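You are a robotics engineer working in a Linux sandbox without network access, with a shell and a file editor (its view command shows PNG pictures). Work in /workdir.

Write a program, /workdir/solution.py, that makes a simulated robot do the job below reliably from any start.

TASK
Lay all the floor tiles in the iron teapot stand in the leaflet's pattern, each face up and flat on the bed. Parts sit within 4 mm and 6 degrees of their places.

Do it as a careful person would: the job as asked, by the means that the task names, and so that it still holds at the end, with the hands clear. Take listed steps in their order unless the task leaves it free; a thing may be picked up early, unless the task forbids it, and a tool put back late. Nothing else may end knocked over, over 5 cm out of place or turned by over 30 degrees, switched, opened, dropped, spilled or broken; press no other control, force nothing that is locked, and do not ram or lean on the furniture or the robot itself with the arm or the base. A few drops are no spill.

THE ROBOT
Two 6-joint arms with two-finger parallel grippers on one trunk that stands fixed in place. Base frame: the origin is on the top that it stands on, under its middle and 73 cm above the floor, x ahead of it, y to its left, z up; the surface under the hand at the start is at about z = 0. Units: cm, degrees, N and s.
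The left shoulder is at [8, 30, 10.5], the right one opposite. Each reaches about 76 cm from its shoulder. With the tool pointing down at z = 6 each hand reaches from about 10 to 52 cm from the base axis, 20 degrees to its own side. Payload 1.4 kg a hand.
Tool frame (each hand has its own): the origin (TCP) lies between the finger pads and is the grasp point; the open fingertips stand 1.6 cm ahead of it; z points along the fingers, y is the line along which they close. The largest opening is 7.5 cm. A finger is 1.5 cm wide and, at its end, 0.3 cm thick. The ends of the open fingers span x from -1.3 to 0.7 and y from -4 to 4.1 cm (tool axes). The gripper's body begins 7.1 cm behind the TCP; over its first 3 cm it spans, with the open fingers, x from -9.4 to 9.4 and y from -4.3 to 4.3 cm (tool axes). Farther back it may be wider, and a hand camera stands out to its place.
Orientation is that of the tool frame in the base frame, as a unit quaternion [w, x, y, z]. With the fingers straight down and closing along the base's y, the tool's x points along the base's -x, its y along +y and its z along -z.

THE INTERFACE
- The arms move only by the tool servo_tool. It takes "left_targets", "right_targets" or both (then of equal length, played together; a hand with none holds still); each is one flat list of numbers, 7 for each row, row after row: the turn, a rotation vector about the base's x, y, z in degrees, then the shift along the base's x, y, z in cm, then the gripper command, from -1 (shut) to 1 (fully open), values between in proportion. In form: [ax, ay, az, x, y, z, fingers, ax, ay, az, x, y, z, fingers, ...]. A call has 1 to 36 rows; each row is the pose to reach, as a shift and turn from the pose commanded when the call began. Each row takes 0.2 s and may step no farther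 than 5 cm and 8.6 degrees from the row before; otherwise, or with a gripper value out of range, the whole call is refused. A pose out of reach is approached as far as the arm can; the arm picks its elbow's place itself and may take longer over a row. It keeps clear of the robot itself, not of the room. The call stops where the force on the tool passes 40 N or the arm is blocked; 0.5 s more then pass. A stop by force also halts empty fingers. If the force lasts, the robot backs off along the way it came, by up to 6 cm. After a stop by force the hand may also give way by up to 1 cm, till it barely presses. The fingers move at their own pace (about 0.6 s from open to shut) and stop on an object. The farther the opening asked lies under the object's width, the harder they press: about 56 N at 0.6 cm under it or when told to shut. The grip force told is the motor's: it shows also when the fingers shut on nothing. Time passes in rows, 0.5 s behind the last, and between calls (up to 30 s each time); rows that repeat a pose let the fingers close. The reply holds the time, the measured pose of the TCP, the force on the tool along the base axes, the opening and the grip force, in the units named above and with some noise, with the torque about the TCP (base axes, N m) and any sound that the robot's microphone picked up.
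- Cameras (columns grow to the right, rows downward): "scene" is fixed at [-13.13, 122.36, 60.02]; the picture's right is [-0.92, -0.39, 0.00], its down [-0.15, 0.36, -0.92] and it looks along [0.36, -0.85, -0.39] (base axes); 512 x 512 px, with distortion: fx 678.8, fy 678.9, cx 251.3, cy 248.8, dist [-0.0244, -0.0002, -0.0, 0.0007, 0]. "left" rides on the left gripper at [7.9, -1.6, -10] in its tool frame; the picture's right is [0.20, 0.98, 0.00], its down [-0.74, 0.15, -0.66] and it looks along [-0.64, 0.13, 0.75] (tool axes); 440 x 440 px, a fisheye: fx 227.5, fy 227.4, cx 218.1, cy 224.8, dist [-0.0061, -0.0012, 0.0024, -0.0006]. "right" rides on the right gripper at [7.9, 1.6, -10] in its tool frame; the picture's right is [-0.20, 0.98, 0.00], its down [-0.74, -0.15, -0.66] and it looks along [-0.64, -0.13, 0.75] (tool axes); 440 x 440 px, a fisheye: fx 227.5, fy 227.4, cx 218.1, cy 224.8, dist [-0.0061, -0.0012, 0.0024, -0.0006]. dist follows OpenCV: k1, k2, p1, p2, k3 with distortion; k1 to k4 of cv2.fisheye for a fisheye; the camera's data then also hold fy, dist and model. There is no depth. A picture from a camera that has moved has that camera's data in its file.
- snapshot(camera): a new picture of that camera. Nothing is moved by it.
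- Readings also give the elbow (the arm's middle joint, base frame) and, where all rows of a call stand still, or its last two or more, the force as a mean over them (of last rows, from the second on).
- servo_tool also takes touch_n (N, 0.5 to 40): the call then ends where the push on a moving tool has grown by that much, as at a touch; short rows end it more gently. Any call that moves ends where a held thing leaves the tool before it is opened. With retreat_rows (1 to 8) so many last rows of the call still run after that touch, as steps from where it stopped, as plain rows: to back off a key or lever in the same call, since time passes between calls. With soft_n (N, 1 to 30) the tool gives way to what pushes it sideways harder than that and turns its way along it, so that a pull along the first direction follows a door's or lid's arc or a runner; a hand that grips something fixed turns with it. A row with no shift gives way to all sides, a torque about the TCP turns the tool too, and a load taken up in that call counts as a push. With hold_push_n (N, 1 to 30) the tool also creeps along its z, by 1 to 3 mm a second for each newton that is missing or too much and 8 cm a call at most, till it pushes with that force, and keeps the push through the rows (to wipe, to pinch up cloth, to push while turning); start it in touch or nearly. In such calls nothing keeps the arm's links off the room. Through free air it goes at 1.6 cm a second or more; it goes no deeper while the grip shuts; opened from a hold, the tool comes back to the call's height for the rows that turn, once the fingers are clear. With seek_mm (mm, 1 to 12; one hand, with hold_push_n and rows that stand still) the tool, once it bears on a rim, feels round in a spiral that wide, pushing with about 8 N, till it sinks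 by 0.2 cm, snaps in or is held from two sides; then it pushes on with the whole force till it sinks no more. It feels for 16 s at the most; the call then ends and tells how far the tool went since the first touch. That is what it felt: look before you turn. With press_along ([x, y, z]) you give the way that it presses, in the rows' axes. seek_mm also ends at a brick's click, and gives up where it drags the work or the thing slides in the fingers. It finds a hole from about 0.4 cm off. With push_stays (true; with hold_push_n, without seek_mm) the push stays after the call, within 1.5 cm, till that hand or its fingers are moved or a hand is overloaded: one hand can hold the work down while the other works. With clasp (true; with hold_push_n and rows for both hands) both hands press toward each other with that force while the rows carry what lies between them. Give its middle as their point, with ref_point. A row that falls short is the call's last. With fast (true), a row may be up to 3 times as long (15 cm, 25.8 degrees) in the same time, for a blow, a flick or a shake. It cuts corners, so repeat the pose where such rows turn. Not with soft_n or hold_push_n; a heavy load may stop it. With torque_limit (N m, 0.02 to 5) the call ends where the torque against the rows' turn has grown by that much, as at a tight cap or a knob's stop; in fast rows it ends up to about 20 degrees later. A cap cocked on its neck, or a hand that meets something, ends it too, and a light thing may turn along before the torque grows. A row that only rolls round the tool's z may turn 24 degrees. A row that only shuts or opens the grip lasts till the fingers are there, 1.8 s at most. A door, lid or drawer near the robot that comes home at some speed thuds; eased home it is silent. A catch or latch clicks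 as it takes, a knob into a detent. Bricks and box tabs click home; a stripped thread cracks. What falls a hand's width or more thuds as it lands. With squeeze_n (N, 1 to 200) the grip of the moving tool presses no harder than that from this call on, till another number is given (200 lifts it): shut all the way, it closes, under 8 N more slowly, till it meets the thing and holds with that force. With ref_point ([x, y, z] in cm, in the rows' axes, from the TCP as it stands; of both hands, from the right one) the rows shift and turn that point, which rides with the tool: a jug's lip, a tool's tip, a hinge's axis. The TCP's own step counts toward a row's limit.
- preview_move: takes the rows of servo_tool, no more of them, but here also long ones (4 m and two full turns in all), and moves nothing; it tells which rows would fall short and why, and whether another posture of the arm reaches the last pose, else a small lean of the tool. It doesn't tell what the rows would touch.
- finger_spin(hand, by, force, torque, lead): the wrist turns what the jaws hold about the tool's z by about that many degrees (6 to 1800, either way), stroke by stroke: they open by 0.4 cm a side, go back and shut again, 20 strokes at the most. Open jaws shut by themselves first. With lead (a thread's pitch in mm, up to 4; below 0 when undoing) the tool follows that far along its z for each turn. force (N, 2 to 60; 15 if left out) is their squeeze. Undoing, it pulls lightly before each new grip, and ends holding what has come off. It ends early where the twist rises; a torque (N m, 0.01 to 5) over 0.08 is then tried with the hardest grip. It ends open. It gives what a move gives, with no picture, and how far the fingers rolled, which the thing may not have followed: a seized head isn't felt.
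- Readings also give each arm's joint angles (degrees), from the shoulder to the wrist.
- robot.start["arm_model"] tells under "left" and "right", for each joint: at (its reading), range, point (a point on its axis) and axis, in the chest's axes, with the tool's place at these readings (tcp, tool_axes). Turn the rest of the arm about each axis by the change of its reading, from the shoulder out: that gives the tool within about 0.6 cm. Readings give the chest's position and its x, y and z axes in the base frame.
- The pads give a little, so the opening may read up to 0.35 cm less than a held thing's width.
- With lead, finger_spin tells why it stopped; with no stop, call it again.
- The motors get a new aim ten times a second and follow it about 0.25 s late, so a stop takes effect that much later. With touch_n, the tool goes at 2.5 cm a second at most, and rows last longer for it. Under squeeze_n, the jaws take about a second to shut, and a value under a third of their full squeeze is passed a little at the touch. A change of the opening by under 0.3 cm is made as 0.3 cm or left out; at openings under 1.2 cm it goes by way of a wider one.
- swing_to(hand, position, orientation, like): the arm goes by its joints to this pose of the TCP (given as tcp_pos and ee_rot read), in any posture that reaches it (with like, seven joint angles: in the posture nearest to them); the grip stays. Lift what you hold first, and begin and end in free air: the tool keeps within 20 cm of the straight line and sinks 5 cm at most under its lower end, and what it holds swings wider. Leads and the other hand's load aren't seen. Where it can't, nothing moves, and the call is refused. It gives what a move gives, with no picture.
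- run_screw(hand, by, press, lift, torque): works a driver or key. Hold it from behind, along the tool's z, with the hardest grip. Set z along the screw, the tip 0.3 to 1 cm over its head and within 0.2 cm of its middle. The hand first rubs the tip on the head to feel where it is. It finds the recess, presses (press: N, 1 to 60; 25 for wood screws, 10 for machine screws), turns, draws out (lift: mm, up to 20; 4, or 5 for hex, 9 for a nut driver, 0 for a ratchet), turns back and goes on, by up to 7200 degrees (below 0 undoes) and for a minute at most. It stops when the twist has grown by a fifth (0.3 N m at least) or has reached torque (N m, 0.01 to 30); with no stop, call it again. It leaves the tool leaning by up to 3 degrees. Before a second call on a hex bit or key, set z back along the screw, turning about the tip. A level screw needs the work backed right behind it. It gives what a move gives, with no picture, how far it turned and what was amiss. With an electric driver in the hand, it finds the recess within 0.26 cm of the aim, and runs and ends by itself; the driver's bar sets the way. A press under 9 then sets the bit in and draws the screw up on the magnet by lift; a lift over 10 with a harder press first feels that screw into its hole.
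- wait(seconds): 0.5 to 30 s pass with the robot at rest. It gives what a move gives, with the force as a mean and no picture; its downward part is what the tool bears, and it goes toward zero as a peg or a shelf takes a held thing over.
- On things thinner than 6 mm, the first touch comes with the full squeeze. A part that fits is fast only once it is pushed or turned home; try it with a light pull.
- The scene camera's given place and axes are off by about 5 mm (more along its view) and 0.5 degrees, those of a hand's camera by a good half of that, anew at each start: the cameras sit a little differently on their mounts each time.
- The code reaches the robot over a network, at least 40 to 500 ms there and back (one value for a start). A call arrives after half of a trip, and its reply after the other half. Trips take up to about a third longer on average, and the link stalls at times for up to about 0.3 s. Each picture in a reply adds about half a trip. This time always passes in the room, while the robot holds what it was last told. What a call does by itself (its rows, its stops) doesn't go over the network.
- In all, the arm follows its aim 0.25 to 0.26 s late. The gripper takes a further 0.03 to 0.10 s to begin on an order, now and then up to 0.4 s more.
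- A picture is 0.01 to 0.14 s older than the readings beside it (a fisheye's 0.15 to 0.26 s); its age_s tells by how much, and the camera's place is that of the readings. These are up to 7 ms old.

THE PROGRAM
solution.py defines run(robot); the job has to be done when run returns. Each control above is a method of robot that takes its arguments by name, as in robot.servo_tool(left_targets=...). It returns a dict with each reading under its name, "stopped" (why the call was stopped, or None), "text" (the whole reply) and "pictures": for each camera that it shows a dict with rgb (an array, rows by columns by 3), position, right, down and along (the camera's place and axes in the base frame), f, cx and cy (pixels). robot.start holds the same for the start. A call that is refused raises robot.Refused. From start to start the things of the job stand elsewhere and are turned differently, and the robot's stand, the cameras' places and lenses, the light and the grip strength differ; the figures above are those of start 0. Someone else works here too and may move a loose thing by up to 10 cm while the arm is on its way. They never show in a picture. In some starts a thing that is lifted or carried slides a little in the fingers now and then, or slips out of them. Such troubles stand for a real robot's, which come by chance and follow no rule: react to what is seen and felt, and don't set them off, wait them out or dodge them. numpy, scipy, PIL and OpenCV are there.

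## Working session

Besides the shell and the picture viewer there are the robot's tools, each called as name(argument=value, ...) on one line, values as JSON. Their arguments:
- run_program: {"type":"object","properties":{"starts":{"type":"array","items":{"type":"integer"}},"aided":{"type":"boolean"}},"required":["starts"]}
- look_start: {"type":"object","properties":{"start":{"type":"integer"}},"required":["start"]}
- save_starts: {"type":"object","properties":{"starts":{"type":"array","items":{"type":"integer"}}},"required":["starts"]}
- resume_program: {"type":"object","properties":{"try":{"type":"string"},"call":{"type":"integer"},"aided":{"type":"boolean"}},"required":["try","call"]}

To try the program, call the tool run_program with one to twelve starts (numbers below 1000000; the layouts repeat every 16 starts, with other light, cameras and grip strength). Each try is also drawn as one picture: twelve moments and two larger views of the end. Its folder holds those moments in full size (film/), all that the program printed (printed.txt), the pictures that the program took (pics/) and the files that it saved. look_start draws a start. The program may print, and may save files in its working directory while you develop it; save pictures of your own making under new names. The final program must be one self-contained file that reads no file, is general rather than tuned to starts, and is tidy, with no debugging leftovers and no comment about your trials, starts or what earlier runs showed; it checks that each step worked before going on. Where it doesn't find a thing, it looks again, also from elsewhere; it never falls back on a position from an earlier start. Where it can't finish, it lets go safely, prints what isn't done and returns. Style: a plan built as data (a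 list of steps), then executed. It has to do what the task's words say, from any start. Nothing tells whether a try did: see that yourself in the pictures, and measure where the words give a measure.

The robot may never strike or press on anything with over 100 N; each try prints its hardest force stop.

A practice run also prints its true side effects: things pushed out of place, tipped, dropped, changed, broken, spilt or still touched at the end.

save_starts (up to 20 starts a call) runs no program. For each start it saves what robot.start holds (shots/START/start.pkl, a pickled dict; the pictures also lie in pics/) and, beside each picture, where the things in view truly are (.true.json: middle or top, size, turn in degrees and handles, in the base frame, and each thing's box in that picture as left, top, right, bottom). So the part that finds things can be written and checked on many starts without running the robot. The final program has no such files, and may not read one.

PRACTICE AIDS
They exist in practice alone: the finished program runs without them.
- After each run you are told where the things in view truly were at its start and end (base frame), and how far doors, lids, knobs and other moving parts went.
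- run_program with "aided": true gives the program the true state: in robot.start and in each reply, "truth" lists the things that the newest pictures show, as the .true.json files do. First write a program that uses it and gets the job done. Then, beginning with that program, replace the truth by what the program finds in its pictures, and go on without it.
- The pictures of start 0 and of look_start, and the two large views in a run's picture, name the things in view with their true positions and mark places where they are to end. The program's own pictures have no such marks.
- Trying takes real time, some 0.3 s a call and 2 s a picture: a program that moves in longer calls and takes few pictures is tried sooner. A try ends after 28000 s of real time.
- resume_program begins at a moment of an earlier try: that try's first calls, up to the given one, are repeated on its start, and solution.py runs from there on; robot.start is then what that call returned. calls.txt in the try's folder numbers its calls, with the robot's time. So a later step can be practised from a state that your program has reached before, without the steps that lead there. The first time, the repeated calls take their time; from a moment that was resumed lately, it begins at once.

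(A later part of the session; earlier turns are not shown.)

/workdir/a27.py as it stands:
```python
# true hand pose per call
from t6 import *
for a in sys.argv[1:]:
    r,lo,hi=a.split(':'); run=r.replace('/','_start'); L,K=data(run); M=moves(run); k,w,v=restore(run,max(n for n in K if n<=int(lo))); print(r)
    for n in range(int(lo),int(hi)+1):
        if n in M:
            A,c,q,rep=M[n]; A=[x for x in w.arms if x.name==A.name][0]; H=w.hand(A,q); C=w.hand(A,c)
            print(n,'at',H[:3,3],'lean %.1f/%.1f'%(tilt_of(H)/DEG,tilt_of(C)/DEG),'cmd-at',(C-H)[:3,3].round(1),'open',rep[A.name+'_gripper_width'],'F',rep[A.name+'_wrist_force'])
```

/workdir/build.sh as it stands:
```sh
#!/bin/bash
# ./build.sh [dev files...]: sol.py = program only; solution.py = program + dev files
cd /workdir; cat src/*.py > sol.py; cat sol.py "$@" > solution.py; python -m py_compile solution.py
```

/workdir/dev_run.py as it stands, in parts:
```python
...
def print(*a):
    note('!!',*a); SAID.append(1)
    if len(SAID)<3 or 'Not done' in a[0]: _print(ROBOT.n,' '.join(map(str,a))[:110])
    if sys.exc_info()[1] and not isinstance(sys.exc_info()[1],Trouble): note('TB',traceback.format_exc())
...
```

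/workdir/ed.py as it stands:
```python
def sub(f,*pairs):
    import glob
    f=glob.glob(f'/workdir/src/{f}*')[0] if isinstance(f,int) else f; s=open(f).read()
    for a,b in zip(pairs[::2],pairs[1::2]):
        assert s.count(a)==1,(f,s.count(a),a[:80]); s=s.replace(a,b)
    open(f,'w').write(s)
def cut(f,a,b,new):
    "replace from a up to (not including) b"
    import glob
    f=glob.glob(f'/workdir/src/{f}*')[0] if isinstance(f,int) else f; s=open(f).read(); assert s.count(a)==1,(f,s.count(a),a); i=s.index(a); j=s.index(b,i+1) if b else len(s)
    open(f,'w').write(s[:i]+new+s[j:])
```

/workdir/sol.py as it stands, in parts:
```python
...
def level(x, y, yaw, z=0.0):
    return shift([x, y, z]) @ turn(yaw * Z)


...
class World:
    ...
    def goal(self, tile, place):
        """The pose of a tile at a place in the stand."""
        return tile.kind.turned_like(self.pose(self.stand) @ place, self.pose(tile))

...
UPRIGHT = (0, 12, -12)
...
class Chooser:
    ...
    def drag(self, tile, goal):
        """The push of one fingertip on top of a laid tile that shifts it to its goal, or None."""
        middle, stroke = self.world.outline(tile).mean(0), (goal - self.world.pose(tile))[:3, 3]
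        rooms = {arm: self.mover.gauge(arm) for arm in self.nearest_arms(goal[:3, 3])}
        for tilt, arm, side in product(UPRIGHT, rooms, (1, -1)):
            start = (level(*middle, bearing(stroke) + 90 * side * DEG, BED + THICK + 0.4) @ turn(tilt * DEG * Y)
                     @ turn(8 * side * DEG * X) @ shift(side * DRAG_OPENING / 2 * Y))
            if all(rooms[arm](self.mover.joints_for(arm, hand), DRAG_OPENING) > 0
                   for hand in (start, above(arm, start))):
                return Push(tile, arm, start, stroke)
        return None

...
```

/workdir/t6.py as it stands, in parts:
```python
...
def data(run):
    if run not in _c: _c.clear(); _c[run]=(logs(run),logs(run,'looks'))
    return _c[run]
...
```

```bash
cd /workdir && python3 - <<'E'
from t6 import *
run='031_start131'; L,K=data(run)
for n in (459,460,786,787): print(n,L[n][0],[l for l in L[n][2]['text'].split('\n') if not l.startswith(('left_','right_','chest','t:'))], len(L[n][1].get('right_targets',[]))//7)
E
python3 a27.py 031/131:748:790 | cut -c1-110; sed -n '/^ 724/,/^ 799/p' runs/031_start131/trace.txt | cut -c1-140
```

```text
459 preview_move ['right hand would fall short: row 16, 17, 18, 19 (row 16: joint 4 at its end (1 is at the shoulder); short by 0.5 cm and 3.0 degrees; no clear posture reaches the last pose from here; it does with the tool turned by [2.0, -15.0, 0.0] degrees about the base axes)'] 19
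460 servo_tool ['right hand out of reach, approached as far as the arm can: row 16 (row 16: joint 4 at its end (1 is at the shoulder); short by 0.8 cm and 7.0 degrees)', "right joints allow a turn about the tool's z of: [0.0, -60.0]"] 19
786 servo_tool ["right joints allow a turn about the tool's z of: [50.0, 0.0]"] 2
787 servo_tool ["right hand out of reach, approached as far as the arm can: row 1 (row 1: the arm can't take that pose from this posture; short by 0.0 cm and 3.0 degrees)", "right joints allow a turn about the tool's z of: [40.0, 0.0]"] 2
031/131
748 at [ 48.83 -20.28   3.79] lean 11.6/13.6 cmd-at [ 0.2 -0.2 -0.5] open 2.29 F [1.0, 0.4, -1.6]
749 at [ 49.03 -20.16   4.2 ] lean 11.5/13.7 cmd-at [ 0.1 -0.4 -0.7] open 2.29 F [1.1, -0.2, -1.3]
750 at [ 49.06 -20.29   4.26] lean 11.7/13.7 cmd-at [ 0.1 -0.3 -0.8] open 2.29 F [0.7, 0.0, -0.1]
751 at [ 48.85 -20.37   4.04] lean 11.6/13.6 cmd-at [ 0.2 -0.2 -0.7] open 2.29 F [-1.5, -1.0, -1.3]
752 at [ 48.96 -20.33   4.21] lean 11.5/13.6 cmd-at [ 0.2 -0.2 -0.9] open 2.29 F [-1.2, -0.3, 0.0]
754 at [ 48.77 -20.33   3.1 ] lean 11.6/13.5 cmd-at [ 0.1 -0.2 -1.7] open 2.29 F [-3.6, 0.5, 0.4]
755 at [ 48.74 -20.31   2.88] lean 11.7/13.6 cmd-at [-0.1 -0.3 -2.2] open 2.29 F [-4.4, -1.4, 1.7]
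756 at [ 48.73 -20.33   2.85] lean 11.7/13.6 cmd-at [-0.1 -0.2 -2.4] open 2.29 F [-4.3, -0.5, 2.8]
758 at [ 48.75 -20.35   3.  ] lean 11.7/13.5 cmd-at [ 0.3 -0.2 -0. ] open 2.29 F [-1.1, -0.4, -1.3]
759 at [ 48.79 -20.39   3.02] lean 11.7/13.5 cmd-at [ 0.3 -0.2  0.1] open 2.29 F [3.2, 0.1, -0.2]
760 at [ 48.76 -20.35   3.03] lean 11.7/13.6 cmd-at [ 0.4 -0.2  0.2] open 2.29 F [2.2, 0.5, -1.2]
761 at [ 48.76 -20.32   3.06] lean 11.7/13.6 cmd-at [ 0.4 -0.2  0.3] open 2.29 F [3.0, -0.4, -1.9]
762 at [ 49.17 -20.09   2.98] lean 11.5/13.6 cmd-at [ 0.3 -0.3 -0.8] open 2.29 F [-4.1, -0.3, -1.0]
763 at [ 49.27 -20.11   3.02] lean 11.5/13.6 cmd-at [ 0.2 -0.3 -0.8] open 2.29 F [-3.1, -1.6, -2.4]
765 at [ 49.37 -20.11   3.15] lean 11.5/13.6 cmd-at [ 0.1 -0.3 -0.9] open 2.99 F [-4.9, -0.4, -2.1]
766 at [ 49.49 -20.09   4.07] lean 11.6/14.2 cmd-at [ 0.4 -0.2  0.5] open 2.99 F [-0.1, 0.6, -2.2]
767 at [ 49.34 -20.11   5.39] lean 11.5/13.7 cmd-at [ 0.2 -0.2  0.2] open 2.99 F [-1.3, -0.6, -1.7]
768 at [ 49.31 -20.1    5.39] lean 11.5/13.7 cmd-at [ 0.3 -0.2  0.2] open 7.5 F [-0.4, -0.7, -2.7]
770 at [ 49.32 -20.12   5.5 ] lean 11.5/13.7 cmd-at [ 0.3 -0.2  0. ] open 3.15 F [0.1, -0.3, -1.0]
772 at [ 47.5  -21.32   5.71] lean 8.0/9.7 cmd-at [ 0.1 -0.3 -1.3] open 3.15 F [-6.6, -2.9, -1.9]
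775 at [ 47.73 -21.22   4.45] lean 7.4/8.3 cmd-at [-0.  -0.4 -0.5] open 3.15 F [5.3, 0.6, 0.9]
776 at [ 47.69 -21.16   4.72] lean 7.2/8.3 cmd-at [ 0.  -0.4 -0.8] open 3.15 F [0.8, 0.9, -0.3]
777 at [ 47.39 -21.19   3.02] lean 9.4/12.0 cmd-at [-0.1 -0.6 -2.2] open 3.15 F [-4.7, -1.9, 1.3]
778 at [ 47.42 -21.22   2.94] lean 9.6/13.3 cmd-at [-0.4 -0.6 -3.1] open 3.12 F [-6.2, -2.4, 4.3]
779 at [ 47.44 -21.2    2.93] lean 9.8/13.6 cmd-at [-0.5 -0.7 -3.3] open 3.12 F [-5.8, -2.0, 5.9]
780 at [ 47.47 -21.2    2.92] lean 9.8/13.9 cmd-at [-0.5 -0.7 -3.5] open 3.12 F [-6.1, -1.4, 7.3]
781 at [ 47.88 -20.98   3.71] lean 9.4/11.4 cmd-at [-0.2 -0.5 -1.5] open 3.15 F [-5.9, -2.7, -1.5]
782 at [ 47.7  -21.05   3.08] lean 10.4/12.7 cmd-at [-0.3 -0.5 -2. ] open 3.15 F [-1.1, -1.1, 1.8]
783 at [ 47.68 -21.1    2.95] lean 10.7/14.8 cmd-at [-0.6 -0.6 -3.4] open 3.12 F [-5.2, -0.4, 5.6]
784 at [ 47.7  -21.08   2.94] lean 10.8/15.1 cmd-at [-0.6 -0.7 -3.6] open 3.12 F [-4.6, -1.9, 5.9]
785 at [ 47.72 -21.18   2.97] lean 11.1/15.1 cmd-at [-0.6 -0.6 -3.6] open 3.41 F [-6.5, -0.7, 7.0]
786 at [ 47.63 -21.27   2.99] lean 11.4/15.1 cmd-at [-0.6 -0.5 -3.7] open 3.7 F [-5.7, -0.8, 6.7]
787 at [ 47.53 -21.34   3.25] lean 11.7/15.1 cmd-at [-0.5 -0.4 -3.9] open 4.0 F [1.1, -0.5, 1.6]
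788 at [ 47.58 -21.3    3.11] lean 8.9/9.0 cmd-at [0.2 0.1 2.3] open 4.0 F [4.0, 1.4, 4.3]
789 at [ 47.68 -21.26   4.99] lean 6.4/5.6 cmd-at [0.3 0.1 3.7] open 4.0 F [4.5, 1.0, -0.7]
 724 take small triangle [ 8.18  5.3  68.9 ] right 0 -12
 736   take [-0.1  -0.    0.04  0.03  0.31 -0.37] open 2.31
 739   check_hold [0.25 0.35 2.34 1.4  0.19] slip [ 0.   -0.   -0.   -0.    0.02  0.02]
 745   check_hold [0.18 0.14 1.83 0.95 0.05] slip [ 0.   -0.01 -0.    0.    0.03  0.06]
 753   check_hold [0.1  0.31 1.95 0.91 0.16] slip [ 0.   -0.01 -0.   -0.01  0.04  0.12]
 753   hover goal [0.21 0.31 1.2  0.   0.  ]
 756   sink ['[0.28 0.47 0.68 0.82 0.13] lag [ 0.03  2.31 -0.13  0.07  0.07  0.04]']
 757   check_hold [0.28 0.49 0.71 0.82 0.18] slip [ 0.   -0.01 -0.   -0.02  0.05  0.17]
 761   unload ['[0.28 0.48 0.74 0.9  0.2 ] lag [ 0.01 -1.67  0.11 -0.16  0.07  0.05]']
 763   slide ['[ 0.01 -0.03  0.79  0.31  0.09] lag [-0.12 -0.09  0.14 -0.23 -0.1  -0.02]']
 764   check_hold [ 0.02 -0.    0.77  0.27  0.13] slip [ 0.   -0.01 -0.   -0.02  0.06  0.2 ]
 769   let_go [0.06 0.38 0.   0.02 0.78]
 769 set_right small triangle [0.06 0.38 0.   0.02 0.78]
 780   sink []
 784   sink []
 787 !! lay the small triangle at (-9.885, -2.685): the right arm stopped: it fell short
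 797   find_stand stand [ 39.81 -15.62 139.6 ]
 799 take red flower [ 41.97 -50.56  50.55] right 0 0
```

```bash
cd /workdir && python3 - <<'E'
from ed import *
sub(70,'''        for tilt, arm, side in product(UPRIGHT, rooms, (1, -1)):
            start = (level(*middle,''','''        for tilt, arm, side in product(UPRIGHT, rooms, (1, -1)):
            side *= np.sign(np.cross(stroke, goal[:3, 3] - arm.base)[2])  # the lesser turn of the wrist first
            start = (level(*middle,''')
E
./build.sh; sed -n '/^ 1[0-6][0-9] /p' runs/031_start143/trace.txt | cut -c1-130 | tail -32; sed -n '/^ 7[0-3][0-9] /p' runs/031_start130/trace.txt | cut -c1-130;  python3 a27.py 031/130:712:722 | cut -c1-100; sed -n '/^ *\(9[0-9]\|1[01][0-9]\) /p' runs/032_start194/trace.txt | cut -c1-130; python3 a27.py 032/194:96:106 | cut -c1-100
```

```text
 102   take [ 0.06 -0.03  0.04 -0.2  -0.06 -0.45] open 2.09
 105   check_hold [0.18 0.02 2.95 1.01 0.25] slip [-0.    0.    0.   -0.04  0.07  0.07]
 112   check_hold [-0.17 -0.33  1.96  2.1  -0.06] slip [-0.    0.    0.   -0.06  0.14  0.05]
 118   check_hold [-0.27 -0.32  1.94  2.18 -0.02] slip [-0.01  0.    0.   -0.08  0.14  0.04]
 118   hover goal [ 0.   -0.18  0.68  0.    0.  ]
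 122   sink ['[ 0.12 -0.01  0.14  1.32 -0.02] lag [-0.12  1.9   0.23 -0.3  -0.19 -0.12]']
 123   check_hold [ 0.08 -0.03  0.14  1.2  -0.03] slip [-0.01 -0.    0.   -0.13  0.16  0.05]
 126   unload ['[ 0.02 -0.12  0.36  0.58  0.12] lag [ 0.03 -1.01  0.13 -0.12 -0.02 -0.11]']
 129   slide ['[ 0.01  0.    0.34  0.81 -0.04] lag [-0.04 -0.1   0.03 -0.16  0.03  0.06]']
 130   check_hold [ 0.    0.01  0.34  0.73 -0.02] slip [-0.02 -0.    0.   -0.16  0.22  0.04]
 135   let_go [-0.07 -0.08  0.    0.    0.31]
 135 take long border [45.73 10.1  96.86] left 180 12
 149   take [-0.09 -0.04  0.06 -0.12  0.11 -0.26] open 2.09
 152   check_hold [ 0.15  0.04  2.3   1.21 -1.16] slip [-0.01  0.   -0.    0.    0.    0.02]
 156   check_hold [-0.14  0.01  1.76  1.42 -0.08] slip [-0.02 -0.   -0.01  0.06  0.01  0.01]
 156   hover goal [0.   0.18 0.68 0.   0.  ]
 160   sink ['[ 0.1   0.25 -0.07  1.26 -0.06] lag [-0.02  2.12  0.22 -0.11 -0.09  0.  ]']
 161   check_hold [-0.01  0.29  0.14  3.12 -0.37] slip [-0.09  0.    0.18 -0.61  3.89 -0.39]
 161 !! lay the long border at (0, -4.7): it doesn't go in
 167   find_stand stand [33.31  4.93 89.01]
 167 set_aside [  30.     37.5  -133.34]
 704   let_go [ 0.03  0.02  0.    0.01 -0.24]
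 705 take small triangle [ 56.52  29.21 110.32] left 0 -12
 721 !! lay the small triangle at (-9.885, 2.685): the fingers missed a small triangle
 727   find_stand stand [41.02 16.86 45.77]
 730 take small triangle [ 56.56  29.19 109.51] left 0 -12
031/130
712 at [56.9  29.29  1.37] lean 11.8/12.0 cmd-at [-0.2 -0.1 -0.3] open 4.2 F [-0.9, 0.1, 0.1]
713 at [56.65 29.15  1.19] lean 12.0/12.1 cmd-at [-0.1 -0.  -0.4] open 4.2 F [-2.4, 0.3, 0.0]
714 at [56.67 29.35  0.68] lean 12.0/12.0 cmd-at [-0.2 -0.2 -0.1] open 4.2 F [0.2, -1.0, 0.4]
715 at [56.4  29.04  0.87] lean 12.1/12.0 cmd-at [-0.   0.  -0.2] open 4.2 F [-3.4, -0.5, -2.2]
716 at [56.36 29.4   0.59] lean 11.9/11.9 cmd-at [ 0.1 -0.2  0.1] open 4.2 F [-3.2, -1.3, -0.9]
717 at [56.29 29.02  0.49] lean 11.9/12.0 cmd-at [0.3 0.  0.4] open 4.2 F [-4.0, -1.1, -1.9]
718 at [56.51 29.3   0.51] lean 11.7/12.1 cmd-at [ 0.3 -0.1  0.6] open 4.2 F [1.9, -0.2, -1.0]
719 at [57.05 29.23  1.67] lean 12.2/12.3 cmd-at [-0.2 -0.1 -0.3] open 4.2 F [-0.8, 0.1, -0.1]
720 at [57.02 29.2   1.68] lean 12.3/12.3 cmd-at [-0.2 -0.1 -0.3] open 0.0 F [-2.4, -0.6, 1.1]
722 at [57.25 29.22  3.03] lean 12.9/13.7 cmd-at [ 0.2 -0.1  1.4] open 0.0 F [6.4, 1.7, 0.5]
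  91   let_go 
  91 take small triangle [ 58.53  36.95 121.53] left 0 -25
 102   sink []
 105 !! fetch the far tiles: the fingers missed a small triangle
 111   find_stand stand [40.99 16.83 45.64]
 111 confirm small triangle [ 61.81  42.86 126.81]
 114   confirm small triangle [ 61.81  42.86 126.81]
 118 push small triangle [ 61.81  42.86 126.81] left tilt 35 [-4.62 -1.91  0.  ]
032/194
96 at [58.21 36.86  6.59] lean 24.5/24.9 cmd-at [ 0.1  0.1 -0.7] open 4.19 F [-1.6, -1.8, 1.3]
97 at [58.84 37.09  3.33] lean 24.9/25.2 cmd-at [-0.1  0.  -1.1] open 4.19 F [0.9, 0.2, 1.1]
98 at [58.95 37.34  2.44] lean 24.7/25.2 cmd-at [-0.2 -0.2 -0.2] open 4.19 F [2.1, 0.7, 0.0]
99 at [58.23 37.03  0.43] lean 24.4/24.4 cmd-at [-0.1 -0.1 -1.7] open 4.19 F [-2.6, -0.2, 3.6]
100 at [58.25 36.98  0.39] lean 24.7/24.4 cmd-at [-0.3 -0.1 -2.2] open 4.19 F [-5.8, -1.5, 4.3]
101 at [58.25 36.96  0.38] lean 25.1/24.4 cmd-at [-0.3 -0.1 -2.3] open 4.19 F [-9.0, -3.0, 3.4]
102 at [58.26 36.92  0.37] lean 25.2/24.4 cmd-at [-0.3 -0.1 -2.5] open 4.19 F [-7.6, -2.1, 4.6]
103 at [58.26 36.89  0.54] lean 25.2/25.1 cmd-at [0.1 0.1 0. ] open 4.19 F [-3.9, -1.0, -0.5]
104 at [58.3  36.9   0.57] lean 25.2/25.1 cmd-at [ 0.   0.1 -0. ] open 0.0 F [1.6, 1.4, -0.5]
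106 at [58.5  37.02  1.48] lean 25.4/25.7 cmd-at [0.2 0.1 1.7] open 0.0 F [5.0, 2.0, -1.2]
```

```bash
cd /workdir && rm -rf src_033; cp -r src src_033; ./build.sh dev_log.py dev_run.py
```

```text
(no output)
```

run_program(starts=[134,135,137,138,139,141,142,210,163,164,156,161])

```text
start 134: the program ran to its end; ended at 2910 s after 1824 calls; force stops 0; side effects: none; picture: runs/033_start134/film.png
truly, at the start (base frame, cm): iron teapot stand middle [32.5, -15.0, 1.1], turned -90.0 degrees; long border tile middle [45.2, -11.5, 0.6], turned -83.0 degrees; long border tile middle [21.1, -16.4, 0.6], turned -101.0 degrees; short border tile middle [28.0, 12.1, 0.6], turned 36.0 degrees; short border tile middle [56.0, -48.7, 0.6], turned 152.0 degrees; small triangle tile middle [16.5, 8.4, 0.6], turned 85.0 degrees; small triangle tile middle [40.0, 4.9, 0.6], turned 160.0 degrees; small triangle tile middle [42.2, -42.2, 0.6], turned 91.0 degrees; small triangle tile middle [17.2, -37.9, 0.6], turned -88.0 degrees; large triangle tile middle [47.2, 13.3, 0.6], turned -114.0 degrees; large triangle tile middle [6.6, 15.9, 0.6], turned 152.0 degrees; large triangle tile middle [52.0, -40.1, 0.6], turned 4.0 degrees; large triangle tile middle [35.4, -42.8, 0.6], turned -93.0 degrees; flower tile middle [9.5, -4.9, 0.6], turned -90.0 degrees; flower tile middle [44.2, -28.1, 0.6], turned -152.0 degrees; flower tile middle [39.1, 29.2, 0.6], turned -139.0 degrees
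truly, at the end (base frame, cm): iron teapot stand middle [32.5, -15.0, 1.1], turned -90.0 degrees; long border tile middle [37.3, -15.1, 2.0], turned 90.0 degrees; long border tile middle [27.7, -15.0, 2.0], turned -90.0 degrees; short border tile middle [32.5, -27.0, 2.0], turned 0.0 degrees; short border tile middle [32.5, -3.0, 2.0], turned 0.0 degrees; small triangle tile middle [29.7, -5.0, 2.0], turned 45.0 degrees; small triangle tile middle [30.0, -25.1, 2.0], turned 135.0 degrees; small triangle tile middle [35.2, -5.1, 2.0], turned -45.0 degrees; small triangle tile middle [35.2, -25.0, 2.0], turned -135.0 degrees; large triangle tile middle [30.5, -18.7, 2.0], turned -90.0 degrees; large triangle tile middle [34.5, -18.7, 2.0], turned 90.0 degrees; large triangle tile middle [34.4, -11.3, 2.0], turned 90.0 degrees; large triangle tile middle [30.5, -11.3, 2.0], turned -90.0 degrees; flower tile middle [32.6, -22.4, 2.0], turned -135.0 degrees; flower tile middle [32.4, -7.8, 2.0], turned -45.0 degrees; flower tile middle [32.5, -15.1, 2.0], turned -46.0 degrees
146 lay the long border at (0, -4.7): a long border isn't to be seen where it lay
674 lay the large triangle at (3.6, 1.82): a large triangle doesn't lie as it was last seen
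real 3913 cpu 883

start 135: the program ran to its end; ended at 2001 s after 945 calls; force stops 0; side effects: none; picture: runs/033_start135/film.png
truly, at the start (base frame, cm): iron teapot stand middle [39.9, -22.7, 1.1], turned -45.0 degrees; long border tile middle [45.3, -13.7, 0.6], turned -41.0 degrees; long border tile middle [37.1, -35.7, 0.6], turned -53.0 degrees; short border tile middle [10.4, -9.8, 0.6], turned 53.0 degrees; short border tile middle [60.4, -43.1, 0.6], turned -80.0 degrees; small triangle tile middle [30.1, -0.4, 0.6], turned 14.0 degrees; small triangle tile middle [19.0, -14.3, 0.6], turned 106.0 degrees; small triangle tile middle [55.0, -56.2, 0.6], turned 56.0 degrees; small triangle tile middle [35.3, -50.9, 0.6], turned 94.0 degrees; large triangle tile middle [32.2, 12.5, 0.6], turned 150.0 degrees; large triangle tile middle [23.1, -35.3, 0.6], turned -76.0 degrees; large triangle tile middle [48.2, -49.4, 0.6], turned 0.0 degrees; large triangle tile middle [45.8, -63.1, 0.6], turned 39.0 degrees; flower tile middle [23.9, -8.7, 0.6], turned -152.0 degrees; flower tile middle [69.8, -35.5, 0.6], turned -157.0 degrees; flower tile middle [12.0, 3.0, 0.6], turned 154.0 degrees
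truly, at the end (base frame, cm): iron teapot stand middle [39.9, -22.7, 1.1], turned -45.0 degrees; long border tile middle [43.4, -19.3, 2.0], turned -45.0 degrees; long border tile middle [36.5, -26.1, 2.0], turned -45.0 degrees; short border tile middle [31.4, -14.2, 2.0], turned 45.0 degrees; short border tile middle [48.3, -31.2, 2.0], turned 45.0 degrees; small triangle tile middle [34.8, -13.6, 2.0], turned 0.0 degrees; small triangle tile middle [30.9, -17.7, 2.0], turned 91.0 degrees; small triangle tile middle [49.0, -27.8, 2.0], turned -90.0 degrees; small triangle tile middle [45.0, -31.7, 2.0], turned -180.0 degrees; large triangle tile middle [43.9, -23.8, 2.0], turned 135.0 degrees; large triangle tile middle [36.1, -21.4, 2.0], turned -45.0 degrees; large triangle tile middle [41.2, -26.5, 2.0], turned -45.0 degrees; large triangle tile middle [38.8, -18.8, 2.0], turned 135.0 degrees; flower tile middle [45.0, -27.9, 2.0], turned 90.0 degrees; flower tile middle [34.8, -17.6, 2.0], turned -180.0 degrees; flower tile middle [39.9, -22.7, 2.0], turned 0.0 degrees
real 2875 cpu 408

start 137: the program ran to its end; ended at 2158 s after 973 calls; force stops 0; side effects: none; picture: runs/033_start137/film.png
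truly, at the start (base frame, cm): iron teapot stand middle [35.6, -23.7, 1.1], turned -80.0 degrees; long border tile middle [48.2, -38.0, 0.6], turned 90.0 degrees; long border tile middle [20.5, -25.4, 0.6], turned -86.0 degrees; short border tile middle [45.7, 15.7, 0.6], turned 161.0 degrees; short border tile middle [35.6, -51.8, 0.6], turned -89.0 degrees; small triangle tile middle [49.6, 4.4, 0.6], turned 91.0 degrees; small triangle tile middle [24.4, 0.7, 0.6], turned -13.0 degrees; small triangle tile middle [24.9, -67.0, 0.6], turned 142.0 degrees; small triangle tile middle [13.1, -23.4, 0.6], turned -130.0 degrees; large triangle tile middle [11.3, -14.7, 0.6], turned -150.0 degrees; large triangle tile middle [22.9, -52.6, 0.6], turned -166.0 degrees; large triangle tile middle [41.8, -57.3, 0.6], turned -90.0 degrees; flower tile middle [27.9, 14.4, 0.6], turned 20.0 degrees; flower tile middle [12.2, -41.7, 0.6], turned -157.0 degrees; flower tile middle [0.6, -17.1, 0.6], turned -33.0 degrees; tile leaflet middle [61.9, -20.9, 13.3], turned -92.0 degrees
truly, at the end (base frame, cm): iron teapot stand middle [35.6, -23.7, 1.1], turned -80.0 degrees; long border tile middle [30.9, -24.5, 2.0], turned 100.0 degrees; long border tile middle [40.3, -22.8, 2.0], turned -80.0 degrees; short border tile middle [37.6, -35.5, 2.0], turned 10.0 degrees; short border tile middle [33.5, -11.8, 2.0], turned 10.0 degrees; small triangle tile middle [34.6, -33.9, 2.0], turned 144.0 degrees; small triangle tile middle [31.4, -14.2, 2.0], turned 54.0 degrees; small triangle tile middle [36.7, -13.3, 2.0], turned -35.0 degrees; small triangle tile middle [39.9, -33.0, 2.0], turned -126.0 degrees; large triangle tile middle [37.0, -19.7, 2.0], turned 100.0 degrees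; large triangle tile middle [33.1, -20.5, 2.0], turned -81.0 degrees; large triangle tile middle [34.5, -27.7, 2.0], turned -80.0 degrees; large triangle tile middle [38.2, -27.1, 2.0], turned 100.0 degrees; flower tile middle [34.3, -16.5, 2.0], turned -35.0 degrees; flower tile middle [36.8, -30.9, 2.0], turned -35.0 degrees; flower tile middle [35.6, -23.8, 2.0], turned -125.0 degrees
407 lay the small triangle at (-9.885, -2.685): the left hand can't come down to a small triangle
419 lay the small triangle at (-9.885, -2.685): the left hand can't come down to a small triangle
real 2944 cpu 441

start 138: the program ran to its end; ended at 1792 s after 813 calls; force stops 0; side effects: none; picture: runs/033_start138/film.png
truly, at the start (base frame, cm): iron teapot stand middle [31.5, -37.5, 1.1], turned -89.0 degrees; long border tile middle [45.7, -28.5, 0.6], turned 94.0 degrees; long border tile middle [20.2, -39.1, 0.6], turned -87.0 degrees; short border tile middle [12.1, 0.4, 0.6], turned -36.0 degrees; short border tile middle [9.1, -48.2, 0.6], turned 108.0 degrees; small triangle tile middle [15.0, -35.8, 0.6], turned -76.0 degrees; small triangle tile middle [47.2, -11.9, 0.6], turned 63.0 degrees; small triangle tile middle [30.7, -67.9, 0.6], turned 29.0 degrees; small triangle tile middle [29.7, -59.6, 0.6], turned 9.0 degrees; large triangle tile middle [29.1, -11.0, 0.6], turned 65.0 degrees; large triangle tile middle [27.0, 12.4, 0.6], turned -164.0 degrees; large triangle tile middle [52.3, -59.7, 0.6], turned -117.0 degrees; large triangle tile middle [18.6, -64.4, 0.6], turned 60.0 degrees; flower tile middle [8.7, -15.6, 0.6], turned -142.0 degrees; flower tile middle [40.8, -61.8, 0.6], turned 149.0 degrees; flower tile middle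 [35.4, 6.0, 0.6], turned -72.0 degrees
truly, at the end (base frame, cm): iron teapot stand middle [31.5, -37.5, 1.1], turned -89.0 degrees; long border tile middle [36.3, -37.4, 2.0], turned -89.0 degrees; long border tile middle [26.7, -37.6, 2.0], turned -89.0 degrees; short border tile middle [31.7, -49.5, 2.0], turned 1.0 degrees; short border tile middle [31.1, -25.5, 2.0], turned -179.0 degrees; small triangle tile middle [28.9, -47.5, 2.0], turned 135.0 degrees; small triangle tile middle [34.5, -47.5, 2.0], turned -134.0 degrees; small triangle tile middle [34.1, -27.5, 2.0], turned -44.0 degrees; small triangle tile middle [28.5, -27.7, 2.0], turned 46.0 degrees; large triangle tile middle [29.4, -33.7, 2.0], turned -89.0 degrees; large triangle tile middle [33.2, -41.1, 2.0], turned 91.0 degrees; large triangle tile middle [29.6, -41.1, 2.0], turned -88.0 degrees; large triangle tile middle [33.4, -33.8, 2.0], turned 91.0 degrees; flower tile middle [31.3, -30.2, 2.0], turned 136.0 degrees; flower tile middle [31.6, -44.7, 2.0], turned -44.0 degrees; flower tile middle [31.5, -37.5, 2.0], turned -44.0 degrees
real 2603 cpu 335

start 139: the program ran to its end; ended at 2496 s after 970 calls; force stops 0; side effects: none; picture: runs/033_start139/film.png
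truly, at the start (base frame, cm): iron teapot stand middle [33.3, -15.2, 1.1], turned -90.0 degrees; long border tile middle [45.7, -10.3, 0.6], turned -93.0 degrees; long border tile middle [12.2, 8.3, 0.6], turned -86.0 degrees; short border tile middle [49.7, 12.5, 0.6], turned 35.0 degrees; short border tile middle [45.9, -33.3, 0.6], turned -101.0 degrees; small triangle tile middle [17.1, 24.4, 0.6], turned 83.0 degrees; small triangle tile middle [38.4, 7.1, 0.6], turned 31.0 degrees; small triangle tile middle [31.5, -38.4, 0.6], turned -79.0 degrees; small triangle tile middle [10.3, -42.7, 0.6], turned -30.0 degrees; large triangle tile middle [47.9, 29.0, 0.6], turned -77.0 degrees; large triangle tile middle [36.3, 23.6, 0.6], turned 142.0 degrees; large triangle tile middle [41.2, -47.4, 0.6], turned 5.0 degrees; large triangle tile middle [22.7, -47.2, 0.6], turned 135.0 degrees; flower tile middle [22.9, 9.6, 0.6], turned -41.0 degrees; flower tile middle [13.7, -14.9, 0.6], turned 97.0 degrees; flower tile middle [31.1, 6.4, 0.6], turned -166.0 degrees
truly, at the end (base frame, cm): iron teapot stand middle [33.3, -15.2, 1.1], turned -90.0 degrees; long border tile middle [28.5, -15.2, 2.0], turned -90.0 degrees; long border tile middle [38.1, -15.2, 2.0], turned -90.0 degrees; short border tile middle [33.4, -27.2, 2.0], turned -180.0 degrees; short border tile middle [33.2, -3.2, 2.0], turned -180.0 degrees; small triangle tile middle [30.6, -25.1, 2.0], turned 135.0 degrees; small triangle tile middle [36.1, -25.2, 2.0], turned -135.0 degrees; small triangle tile middle [30.5, -5.4, 2.0], turned 46.0 degrees; small triangle tile middle [36.0, -5.2, 2.0], turned -45.0 degrees; large triangle tile middle [35.3, -18.8, 2.0], turned 90.0 degrees;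 large triangle tile middle [31.4, -19.0, 2.0], turned -90.0 degrees; large triangle tile middle [35.2, -11.6, 2.0], turned 91.0 degrees; large triangle tile middle [31.4, -11.5, 2.0], turned -90.0 degrees; flower tile middle [33.3, -22.5, 2.0], turned -136.0 degrees; flower tile middle [33.2, -7.9, 2.0], turned -135.0 degrees; flower tile middle [33.3, -15.2, 2.0], turned -45.0 degrees
57 lay the long border at (0, 4.7): a long border isn't to be seen where it lay
133 lay the long border at (0, -4.7): the left hand can't come down to a long border
real 3146 cpu 406

start 141: the program ran to its end; ended at 2443 s after 1020 calls; force stops 0; side effects: none; picture: runs/033_start141/film.png
truly, at the start (base frame, cm): iron teapot stand middle [40.3, -15.6, 1.1], turned -47.0 degrees; long border tile middle [55.5, -8.9, 0.6], turned -45.0 degrees; long border tile middle [31.0, -35.6, 0.6], turned 128.0 degrees; short border tile middle [24.4, 5.3, 0.6], turned 89.0 degrees; short border tile middle [35.9, -26.4, 0.6], turned -48.0 degrees; small triangle tile middle [20.8, 17.4, 0.6], turned 71.0 degrees; small triangle tile middle [37.4, 7.3, 0.6], turned 97.0 degrees; small triangle tile middle [60.1, -32.6, 0.6], turned -159.0 degrees; small triangle tile middle [63.4, -22.8, 0.6], turned 63.0 degrees; large triangle tile middle [6.6, -15.7, 0.6], turned -103.0 degrees; large triangle tile middle [10.8, 3.2, 0.6], turned 137.0 degrees; large triangle tile middle [41.0, -49.6, 0.6], turned 60.0 degrees; large triangle tile middle [57.3, -46.3, 0.6], turned -42.0 degrees; flower tile middle [20.5, -4.5, 0.6], turned -43.0 degrees; flower tile middle [66.6, -38.7, 0.6], turned -43.0 degrees; flower tile middle [24.0, -18.0, 0.6], turned 21.0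 degrees
truly, at the end (base frame, cm): iron teapot stand middle [40.3, -15.6, 1.1], turned -47.0 degrees; long border tile middle [43.9, -12.3, 2.0], turned -47.0 degrees; long border tile middle [36.9, -18.9, 2.0], turned 133.0 degrees; short border tile middle [48.5, -24.4, 2.0], turned 43.0 degrees; short border tile middle [32.1, -6.8, 2.0], turned 43.0 degrees; small triangle tile middle [49.3, -20.9, 2.0], turned -92.0 degrees; small triangle tile middle [35.5, -6.3, 2.0], turned -2.0 degrees; small triangle tile middle [45.0, -24.7, 2.0], turned 177.0 degrees; small triangle tile middle [31.5, -10.1, 2.0], turned 88.0 degrees; large triangle tile middle [36.4, -14.3, 2.0], turned -47.0 degrees; large triangle tile middle [44.1, -17.1, 2.0], turned 133.0 degrees; large triangle tile middle [41.5, -19.6, 2.0], turned -47.0 degrees; large triangle tile middle [39.1, -11.5, 2.0], turned 133.0 degrees; flower tile middle [45.2, -20.9, 2.0], turned 179.0 degrees; flower tile middle [35.2, -10.4, 2.0], turned 178.0 degrees; flower tile middle [40.3, -15.6, 2.0], turned -2.0 degrees
626 lay the large triangle at (3.6, 1.82): the right arm stopped: stopped in row 6 (right hand): the held thing le
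662 lay the large triangle at (3.6, 1.82): a large triangle isn't to be seen where it lay
real 3052 cpu 368

start 142: the program ran to its end; ended at 2263 s after 971 calls; force stops 0; side effects: none; picture: runs/033_start142/film.png
truly, at the start (base frame, cm): iron teapot stand middle [39.5, 16.5, 1.1], turned -135.0 degrees; long border tile middle [43.3, 3.7, 0.6], turned -137.0 degrees; long border tile middle [35.3, 33.1, 0.6], turned -154.0 degrees; short border tile middle [75.0, 21.3, 0.6], turned -56.0 degrees; short border tile middle [23.8, -2.7, 0.6], turned -143.0 degrees; small triangle tile middle [46.7, 43.8, 0.6], turned 38.0 degrees; small triangle tile middle [62.5, 40.2, 0.6], turned 55.0 degrees; small triangle tile middle [26.4, -22.3, 0.6], turned 52.0 degrees; small triangle tile middle [35.6, -12.2, 0.6], turned -44.0 degrees; large triangle tile middle [53.0, 49.9, 0.6], turned 134.0 degrees; large triangle tile middle [51.9, 34.0, 0.6], turned -19.0 degrees; large triangle tile middle [29.4, -7.7, 0.6], turned -126.0 degrees; large triangle tile middle [15.6, 5.5, 0.6], turned 155.0 degrees; flower tile middle [72.7, 40.4, 0.6], turned -175.0 degrees; flower tile middle [17.4, 20.8, 0.6], turned 131.0 degrees; flower tile middle [38.0, 55.4, 0.6], turned 120.0 degrees
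truly, at the end (base frame, cm): iron teapot stand middle [39.5, 16.5, 1.1], turned -135.0 degrees; long border tile middle [42.9, 13.2, 2.0], turned -135.0 degrees; long border tile middle [36.1, 19.9, 2.0], turned -135.0 degrees; short border tile middle [48.1, 25.0, 2.0], turned 135.0 degrees; short border tile middle [31.0, 8.1, 2.0], turned 135.0 degrees; small triangle tile middle [48.6, 21.6, 2.0], turned -90.0 degrees; small triangle tile middle [44.6, 25.4, 2.0], turned 1.0 degrees; small triangle tile middle [30.5, 11.5, 2.0], turned 91.0 degrees; small triangle tile middle [34.3, 7.7, 2.0], turned 179.0 degrees; large triangle tile middle [35.6, 15.4, 2.0], turned -136.0 degrees; large triangle tile middle [38.1, 12.8, 2.0], turned 45.0 degrees; large triangle tile middle [43.5, 17.6, 2.0], turned 45.0 degrees; large triangle tile middle [40.7, 20.5, 2.0], turned -136.0 degrees; flower tile middle [44.7, 21.6, 2.0], turned -91.0 degrees; flower tile middle [34.3, 11.5, 2.0], turned 0.0 degrees; flower tile middle [39.6, 16.6, 2.0], turned 0.0 degrees
635 lay the red flower at (-7.2, 0): no room for the fingers at a red flower
real 3029 cpu 391

start 210: the program ran to its end; ended at 3141 s after 1330 calls; force stops 0; side effects: none; picture: runs/033_start210/film.png
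truly, at the start (base frame, cm): iron teapot stand middle [42.0, 17.2, 1.1], turned -134.0 degrees; long border tile middle [55.2, 15.5, 0.6], turned -135.0 degrees; long border tile middle [32.0, 22.4, 0.6], turned 44.0 degrees; short border tile middle [44.2, 40.3, 0.6], turned -42.0 degrees; short border tile middle [28.7, -21.6, 0.6], turned -156.0 degrees; small triangle tile middle [59.3, 37.5, 0.6], turned 122.0 degrees; small triangle tile middle [79.0, 23.8, 0.6], turned 122.0 degrees; small triangle tile middle [18.0, -21.3, 0.6], turned 29.0 degrees; small triangle tile middle [17.2, 1.6, 0.6], turned -150.0 degrees; large triangle tile middle [49.4, 60.0, 0.6], turned 17.0 degrees; large triangle tile middle [34.0, 47.0, 0.6], turned 15.0 degrees; large triangle tile middle [18.3, 25.6, 0.6], turned 147.0 degrees; large triangle tile middle [0.1, 15.1, 0.6], turned 72.0 degrees; flower tile middle [77.4, 42.2, 0.6], turned 115.0 degrees; flower tile middle [22.6, -5.1, 0.6], turned -62.0 degrees; flower tile middle [70.2, 35.7, 0.6], turned 119.0 degrees
truly, at the end (base frame, cm): iron teapot stand middle [41.9, 17.2, 1.1], turned -134.0 degrees; long border tile middle [45.5, 14.0, 2.0], turned 46.0 degrees; long border tile middle [38.5, 20.5, 2.0], turned 46.0 degrees; short border tile middle [50.2, 25.9, 2.0], turned -44.0 degrees; short border tile middle [33.7, 8.5, 2.0], turned -44.0 degrees; small triangle tile middle [50.9, 22.6, 2.0], turned -89.0 degrees; small triangle tile middle [33.1, 11.9, 2.0], turned 91.0 degrees; small triangle tile middle [36.9, 8.1, 2.0], turned -178.0 degrees; small triangle tile middle [46.8, 26.3, 2.0], turned 4.0 degrees; large triangle tile middle [43.1, 21.3, 2.0], turned -134.0 degrees; large triangle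 tile middle [45.7, 18.7, 2.0], turned 46.0 degrees; large triangle tile middle [37.9, 15.9, 2.0], turned -134.0 degrees; large triangle tile middle [40.6, 13.4, 2.0], turned 47.0 degrees; flower tile middle [46.9, 22.6, 2.0], turned -179.0 degrees; flower tile middle [36.9, 11.9, 2.0], turned -179.0 degrees; flower tile middle [41.9, 17.2, 2.0], turned 2.0 degrees
635 lay the small triangle at (-9.885, 2.685): the fingers missed a small triangle
649 lay the small triangle at (-9.885, 2.685): a small triangle isn't to be seen where it lay
real 3711 cpu 571

start 163: the program ran to its end; ended at 2690 s after 1139 calls; force stops 0; side effects: none; picture: runs/033_start163/film.png
truly, at the start (base frame, cm): iron teapot stand middle [40.0, -14.8, 1.1], turned -39.0 degrees; long border tile middle [53.2, -10.4, 0.6], turned -45.0 degrees; long border tile middle [34.6, -39.3, 0.6], turned -163.0 degrees; short border tile middle [16.0, -18.0, 0.6], turned 153.0 degrees; short border tile middle [59.7, -42.5, 0.6], turned -153.0 degrees; small triangle tile middle [8.0, 5.4, 0.6], turned 70.0 degrees; small triangle tile middle [15.2, 2.6, 0.6], turned -27.0 degrees; small triangle tile middle [67.3, -35.1, 0.6], turned 128.0 degrees; small triangle tile middle [68.8, -46.5, 0.6], turned -110.0 degrees; large triangle tile middle [29.5, 6.5, 0.6], turned -132.0 degrees; large triangle tile middle [30.5, -26.0, 0.6], turned -88.0 degrees; large triangle tile middle [75.8, -22.0, 0.6], turned -39.0 degrees; large triangle tile middle [64.0, -28.0, 0.6], turned 12.0 degrees; flower tile middle [36.6, 17.2, 0.6], turned -44.0 degrees; flower tile middle [42.9, -49.6, 0.6], turned -128.0 degrees; flower tile middle [15.5, 15.7, 0.6], turned 22.0 degrees
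truly, at the end (base frame, cm): iron teapot stand middle [40.0, -14.8, 1.1], turned -39.0 degrees; long border tile middle [43.1, -11.2, 2.0], turned 141.0 degrees; long border tile middle [37.0, -18.6, 2.0], turned 141.0 degrees; short border tile middle [49.2, -22.5, 2.0], turned -129.0 degrees; short border tile middle [30.6, -7.3, 2.0], turned -129.0 degrees; small triangle tile middle [49.5, -19.0, 2.0], turned -84.0 degrees; small triangle tile middle [30.5, -10.8, 2.0], turned 96.0 degrees; small triangle tile middle [46.0, -23.1, 2.0], turned -174.0 degrees; small triangle tile middle [34.0, -6.3, 2.0], turned 6.0 degrees; large triangle tile middle [38.4, -11.0, 2.0], turned 141.0 degrees; large triangle tile middle [35.8, -14.0, 2.0], turned -39.0 degrees; large triangle tile middle [41.6, -18.7, 2.0], turned -39.0 degrees; large triangle tile middle [44.0, -15.6, 2.0], turned 140.0 degrees; flower tile middle [45.5, -19.5, 2.0], turned 96.0 degrees; flower tile middle [34.3, -10.4, 2.0], turned -174.0 degrees; flower tile middle [40.0, -14.8, 2.0], turned 6.0 degrees
real 3407 cpu 485

start 164: the program ran to its end; ended at 2592 s after 1078 calls; force stops 0; side effects: none; picture: runs/033_start164/film.png
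truly, at the start (base frame, cm): iron teapot stand middle [39.9, -21.1, 1.1], turned -45.0 degrees; long border tile middle [49.0, -15.6, 0.6], turned 139.0 degrees; long border tile middle [35.7, -49.0, 0.6], turned -29.0 degrees; short border tile middle [24.2, 10.5, 0.6], turned -170.0 degrees; short border tile middle [57.6, -41.3, 0.6], turned 100.0 degrees; small triangle tile middle [20.3, -27.3, 0.6], turned -173.0 degrees; small triangle tile middle [21.8, -0.5, 0.6], turned -156.0 degrees; small triangle tile middle [46.4, -46.8, 0.6], turned -70.0 degrees; small triangle tile middle [32.5, -31.0, 0.6], turned 88.0 degrees; large triangle tile middle [13.2, -22.9, 0.6], turned -153.0 degrees; large triangle tile middle [7.1, -10.4, 0.6], turned 20.0 degrees; large triangle tile middle [73.7, -32.4, 0.6], turned -28.0 degrees; large triangle tile middle [51.8, -51.9, 0.6], turned 12.0 degrees; flower tile middle [36.0, 8.8, 0.6], turned 115.0 degrees; flower tile middle [38.0, -37.5, 0.6], turned -14.0 degrees; flower tile middle [9.0, 3.2, 0.6], turned 147.0 degrees
truly, at the end (base frame, cm): iron teapot stand middle [39.9, -21.1, 1.1], turned -45.0 degrees; long border tile middle [43.2, -17.7, 2.0], turned 135.0 degrees; long border tile middle [36.4, -24.4, 2.0], turned -45.0 degrees; short border tile middle [48.1, -29.5, 2.0], turned -135.0 degrees; short border tile middle [31.3, -12.7, 2.0], turned 45.0 degrees; small triangle tile middle [48.7, -26.2, 2.0], turned -90.0 degrees; small triangle tile middle [44.7, -30.0, 2.0], turned 179.0 degrees; small triangle tile middle [34.7, -12.0, 2.0], turned 0.0 degrees; small triangle tile middle [30.8, -16.0, 2.0], turned 90.0 degrees; large triangle tile middle [43.7, -22.3, 2.0], turned 135.0 degrees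; large triangle tile middle [35.9, -19.9, 2.0], turned -45.0 degrees; large triangle tile middle [40.9, -25.0, 2.0], turned -45.0 degrees; large triangle tile middle [38.7, -17.1, 2.0], turned 135.0 degrees; flower tile middle [44.9, -26.2, 2.0], turned -90.0 degrees; flower tile middle [34.5, -15.9, 2.0], turned -90.0 degrees; flower tile middle [39.8, -21.2, 2.0], turned 90.0 degrees
real 3103 cpu 380

start 156: the program ran to its end; ended at 3785 s after 2152 calls; force stops 0; side effects: none; picture: runs/033_start156/film.png
truly, at the start (base frame, cm): iron teapot stand middle [33.4, -6.0, 1.1], turned -91.0 degrees; long border tile middle [44.3, -4.6, 0.6], turned -92.0 degrees; long border tile middle [21.5, -12.9, 0.6], turned -87.0 degrees; short border tile middle [31.9, 18.8, 0.6], turned -1.0 degrees; short border tile middle [40.5, -31.2, 0.6], turned -114.0 degrees; small triangle tile middle [14.9, 3.3, 0.6], turned 104.0 degrees; small triangle tile middle [23.0, 37.5, 0.6], turned 3.0 degrees; small triangle tile middle [8.4, -0.6, 0.6], turned 46.0 degrees; large triangle tile middle [51.5, 26.5, 0.6], turned 137.0 degrees; large triangle tile middle [0.0, 20.6, 0.6], turned 116.0 degrees; large triangle tile middle [36.1, -47.3, 0.6], turned -168.0 degrees; large triangle tile middle [32.2, -36.0, 0.6], turned 92.0 degrees; flower tile middle [51.7, 13.5, 0.6], turned 146.0 degrees; flower tile middle [20.9, -30.8, 0.6], turned 111.0 degrees; flower tile middle [36.3, 35.1, 0.6], turned 49.0 degrees; tile leaflet middle [58.1, -13.3, 13.3], turned -88.0 degrees
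truly, at the end (base frame, cm): iron teapot stand middle [33.4, -6.0, 1.1], turned -91.0 degrees; long border tile middle [38.2, -6.1, 2.0], turned -91.0 degrees; long border tile middle [28.6, -5.9, 2.0], turned -91.0 degrees; short border tile middle [33.5, 6.0, 2.0], turned -1.0 degrees; small triangle tile middle [30.8, 3.9, 2.0], turned 44.0 degrees; small triangle tile middle [36.4, 4.0, 2.0], turned -46.0 degrees; large triangle tile middle [35.5, -2.3, 2.0], turned 89.0 degrees; large triangle tile middle [-0.2, 18.3, 0.6], turned 98.0 degrees; large triangle tile middle [31.5, -2.4, 2.0], turned -91.0 degrees; flower tile middle [33.4, 1.2, 2.0], turned -45.0 degrees; flower tile middle [36.3, 35.1, 0.6], turned 49.0 degrees
258 lay the short border at (-11.9, 0): the right arm stopped: it fell short
813 lay the large triangle at (3.6, -1.82): it doesn't go in
2149 Not done: lay the large triangle at (-3.6, -1.82); lay the blue flower at (0, 0); check the whole pattern
2152 Not done: take the hands away
real 4959 cpu 1613

start 161: the program ran to its end; ended at 932 s after 415 calls; force stops 0; side effects: none; picture: runs/033_start161/film.png
truly, at the start (base frame, cm): iron teapot stand middle [40.9, 14.4, 1.1], turned -136.0 degrees; long border tile middle [48.9, 8.6, 0.6], turned -137.0 degrees; long border tile middle [27.3, 36.8, 0.6], turned -121.0 degrees; short border tile middle [65.1, 36.1, 0.6], turned -56.0 degrees; short border tile middle [21.9, -3.5, 0.6], turned -79.0 degrees; small triangle tile middle [72.3, 30.3, 0.6], turned -126.0 degrees; small triangle tile middle [33.2, 25.6, 0.6], turned -105.0 degrees; small triangle tile middle [17.5, -13.8, 0.6], turned 56.0 degrees; small triangle tile middle [26.8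, 17.6, 0.6], turned 92.0 degrees; large triangle tile middle [78.7, 28.0, 0.6], turned 67.0 degrees; large triangle tile middle [50.2, 46.0, 0.6], turned 17.0 degrees; large triangle tile middle [11.7, -10.1, 0.6], turned -126.0 degrees; large triangle tile middle [8.4, 4.6, 0.6], turned 46.0 degrees; flower tile middle [38.6, 54.4, 0.6], turned -155.0 degrees; flower tile middle [22.7, -18.4, 0.6], turned 152.0 degrees; flower tile middle [59.5, 58.0, 0.6], turned -26.0 degrees
truly, at the end (base frame, cm): iron teapot stand middle [40.9, 14.4, 1.1], turned -136.0 degrees; long border tile middle [48.9, 8.6, 0.6], turned -137.0 degrees; long border tile middle [27.3, 36.8, 0.6], turned -121.0 degrees; short border tile middle [40.5, 36.8, 0.6], turned -60.0 degrees; short border tile middle [21.9, -3.5, 0.6], turned -79.0 degrees; small triangle tile middle [37.8, 29.2, 0.6], turned -135.0 degrees; small triangle tile middle [33.2, 25.6, 0.6], turned -105.0 degrees; small triangle tile middle [17.5, -13.8, 0.6], turned 56.0 degrees; small triangle tile middle [26.8, 17.6, 0.6], turned 92.0 degrees; large triangle tile middle [83.6, 29.3, 0.6], turned 61.0 degrees; large triangle tile middle [50.2, 46.0, 0.6], turned 17.0 degrees; large triangle tile middle [11.7, -10.1, 0.6], turned -126.0 degrees; large triangle tile middle [8.4, 4.6, 0.6], turned 46.0 degrees; flower tile middle [38.6, 54.4, 0.6], turned -155.0 degrees; flower tile middle [22.7, -18.4, 0.6], turned 152.0 degrees; flower tile middle [32.9, 34.1, 0.6], turned -28.0 degrees
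261 fetch the far tiles: no hand can get at a large triangle
269 fetch the far tiles: no hand can get at a large triangle
413 Not done: fetch the far tiles; lay the long border at (0, 4.7); lay the long border at (0, -4.7); lay the shor
real 1860 cpu 309
```

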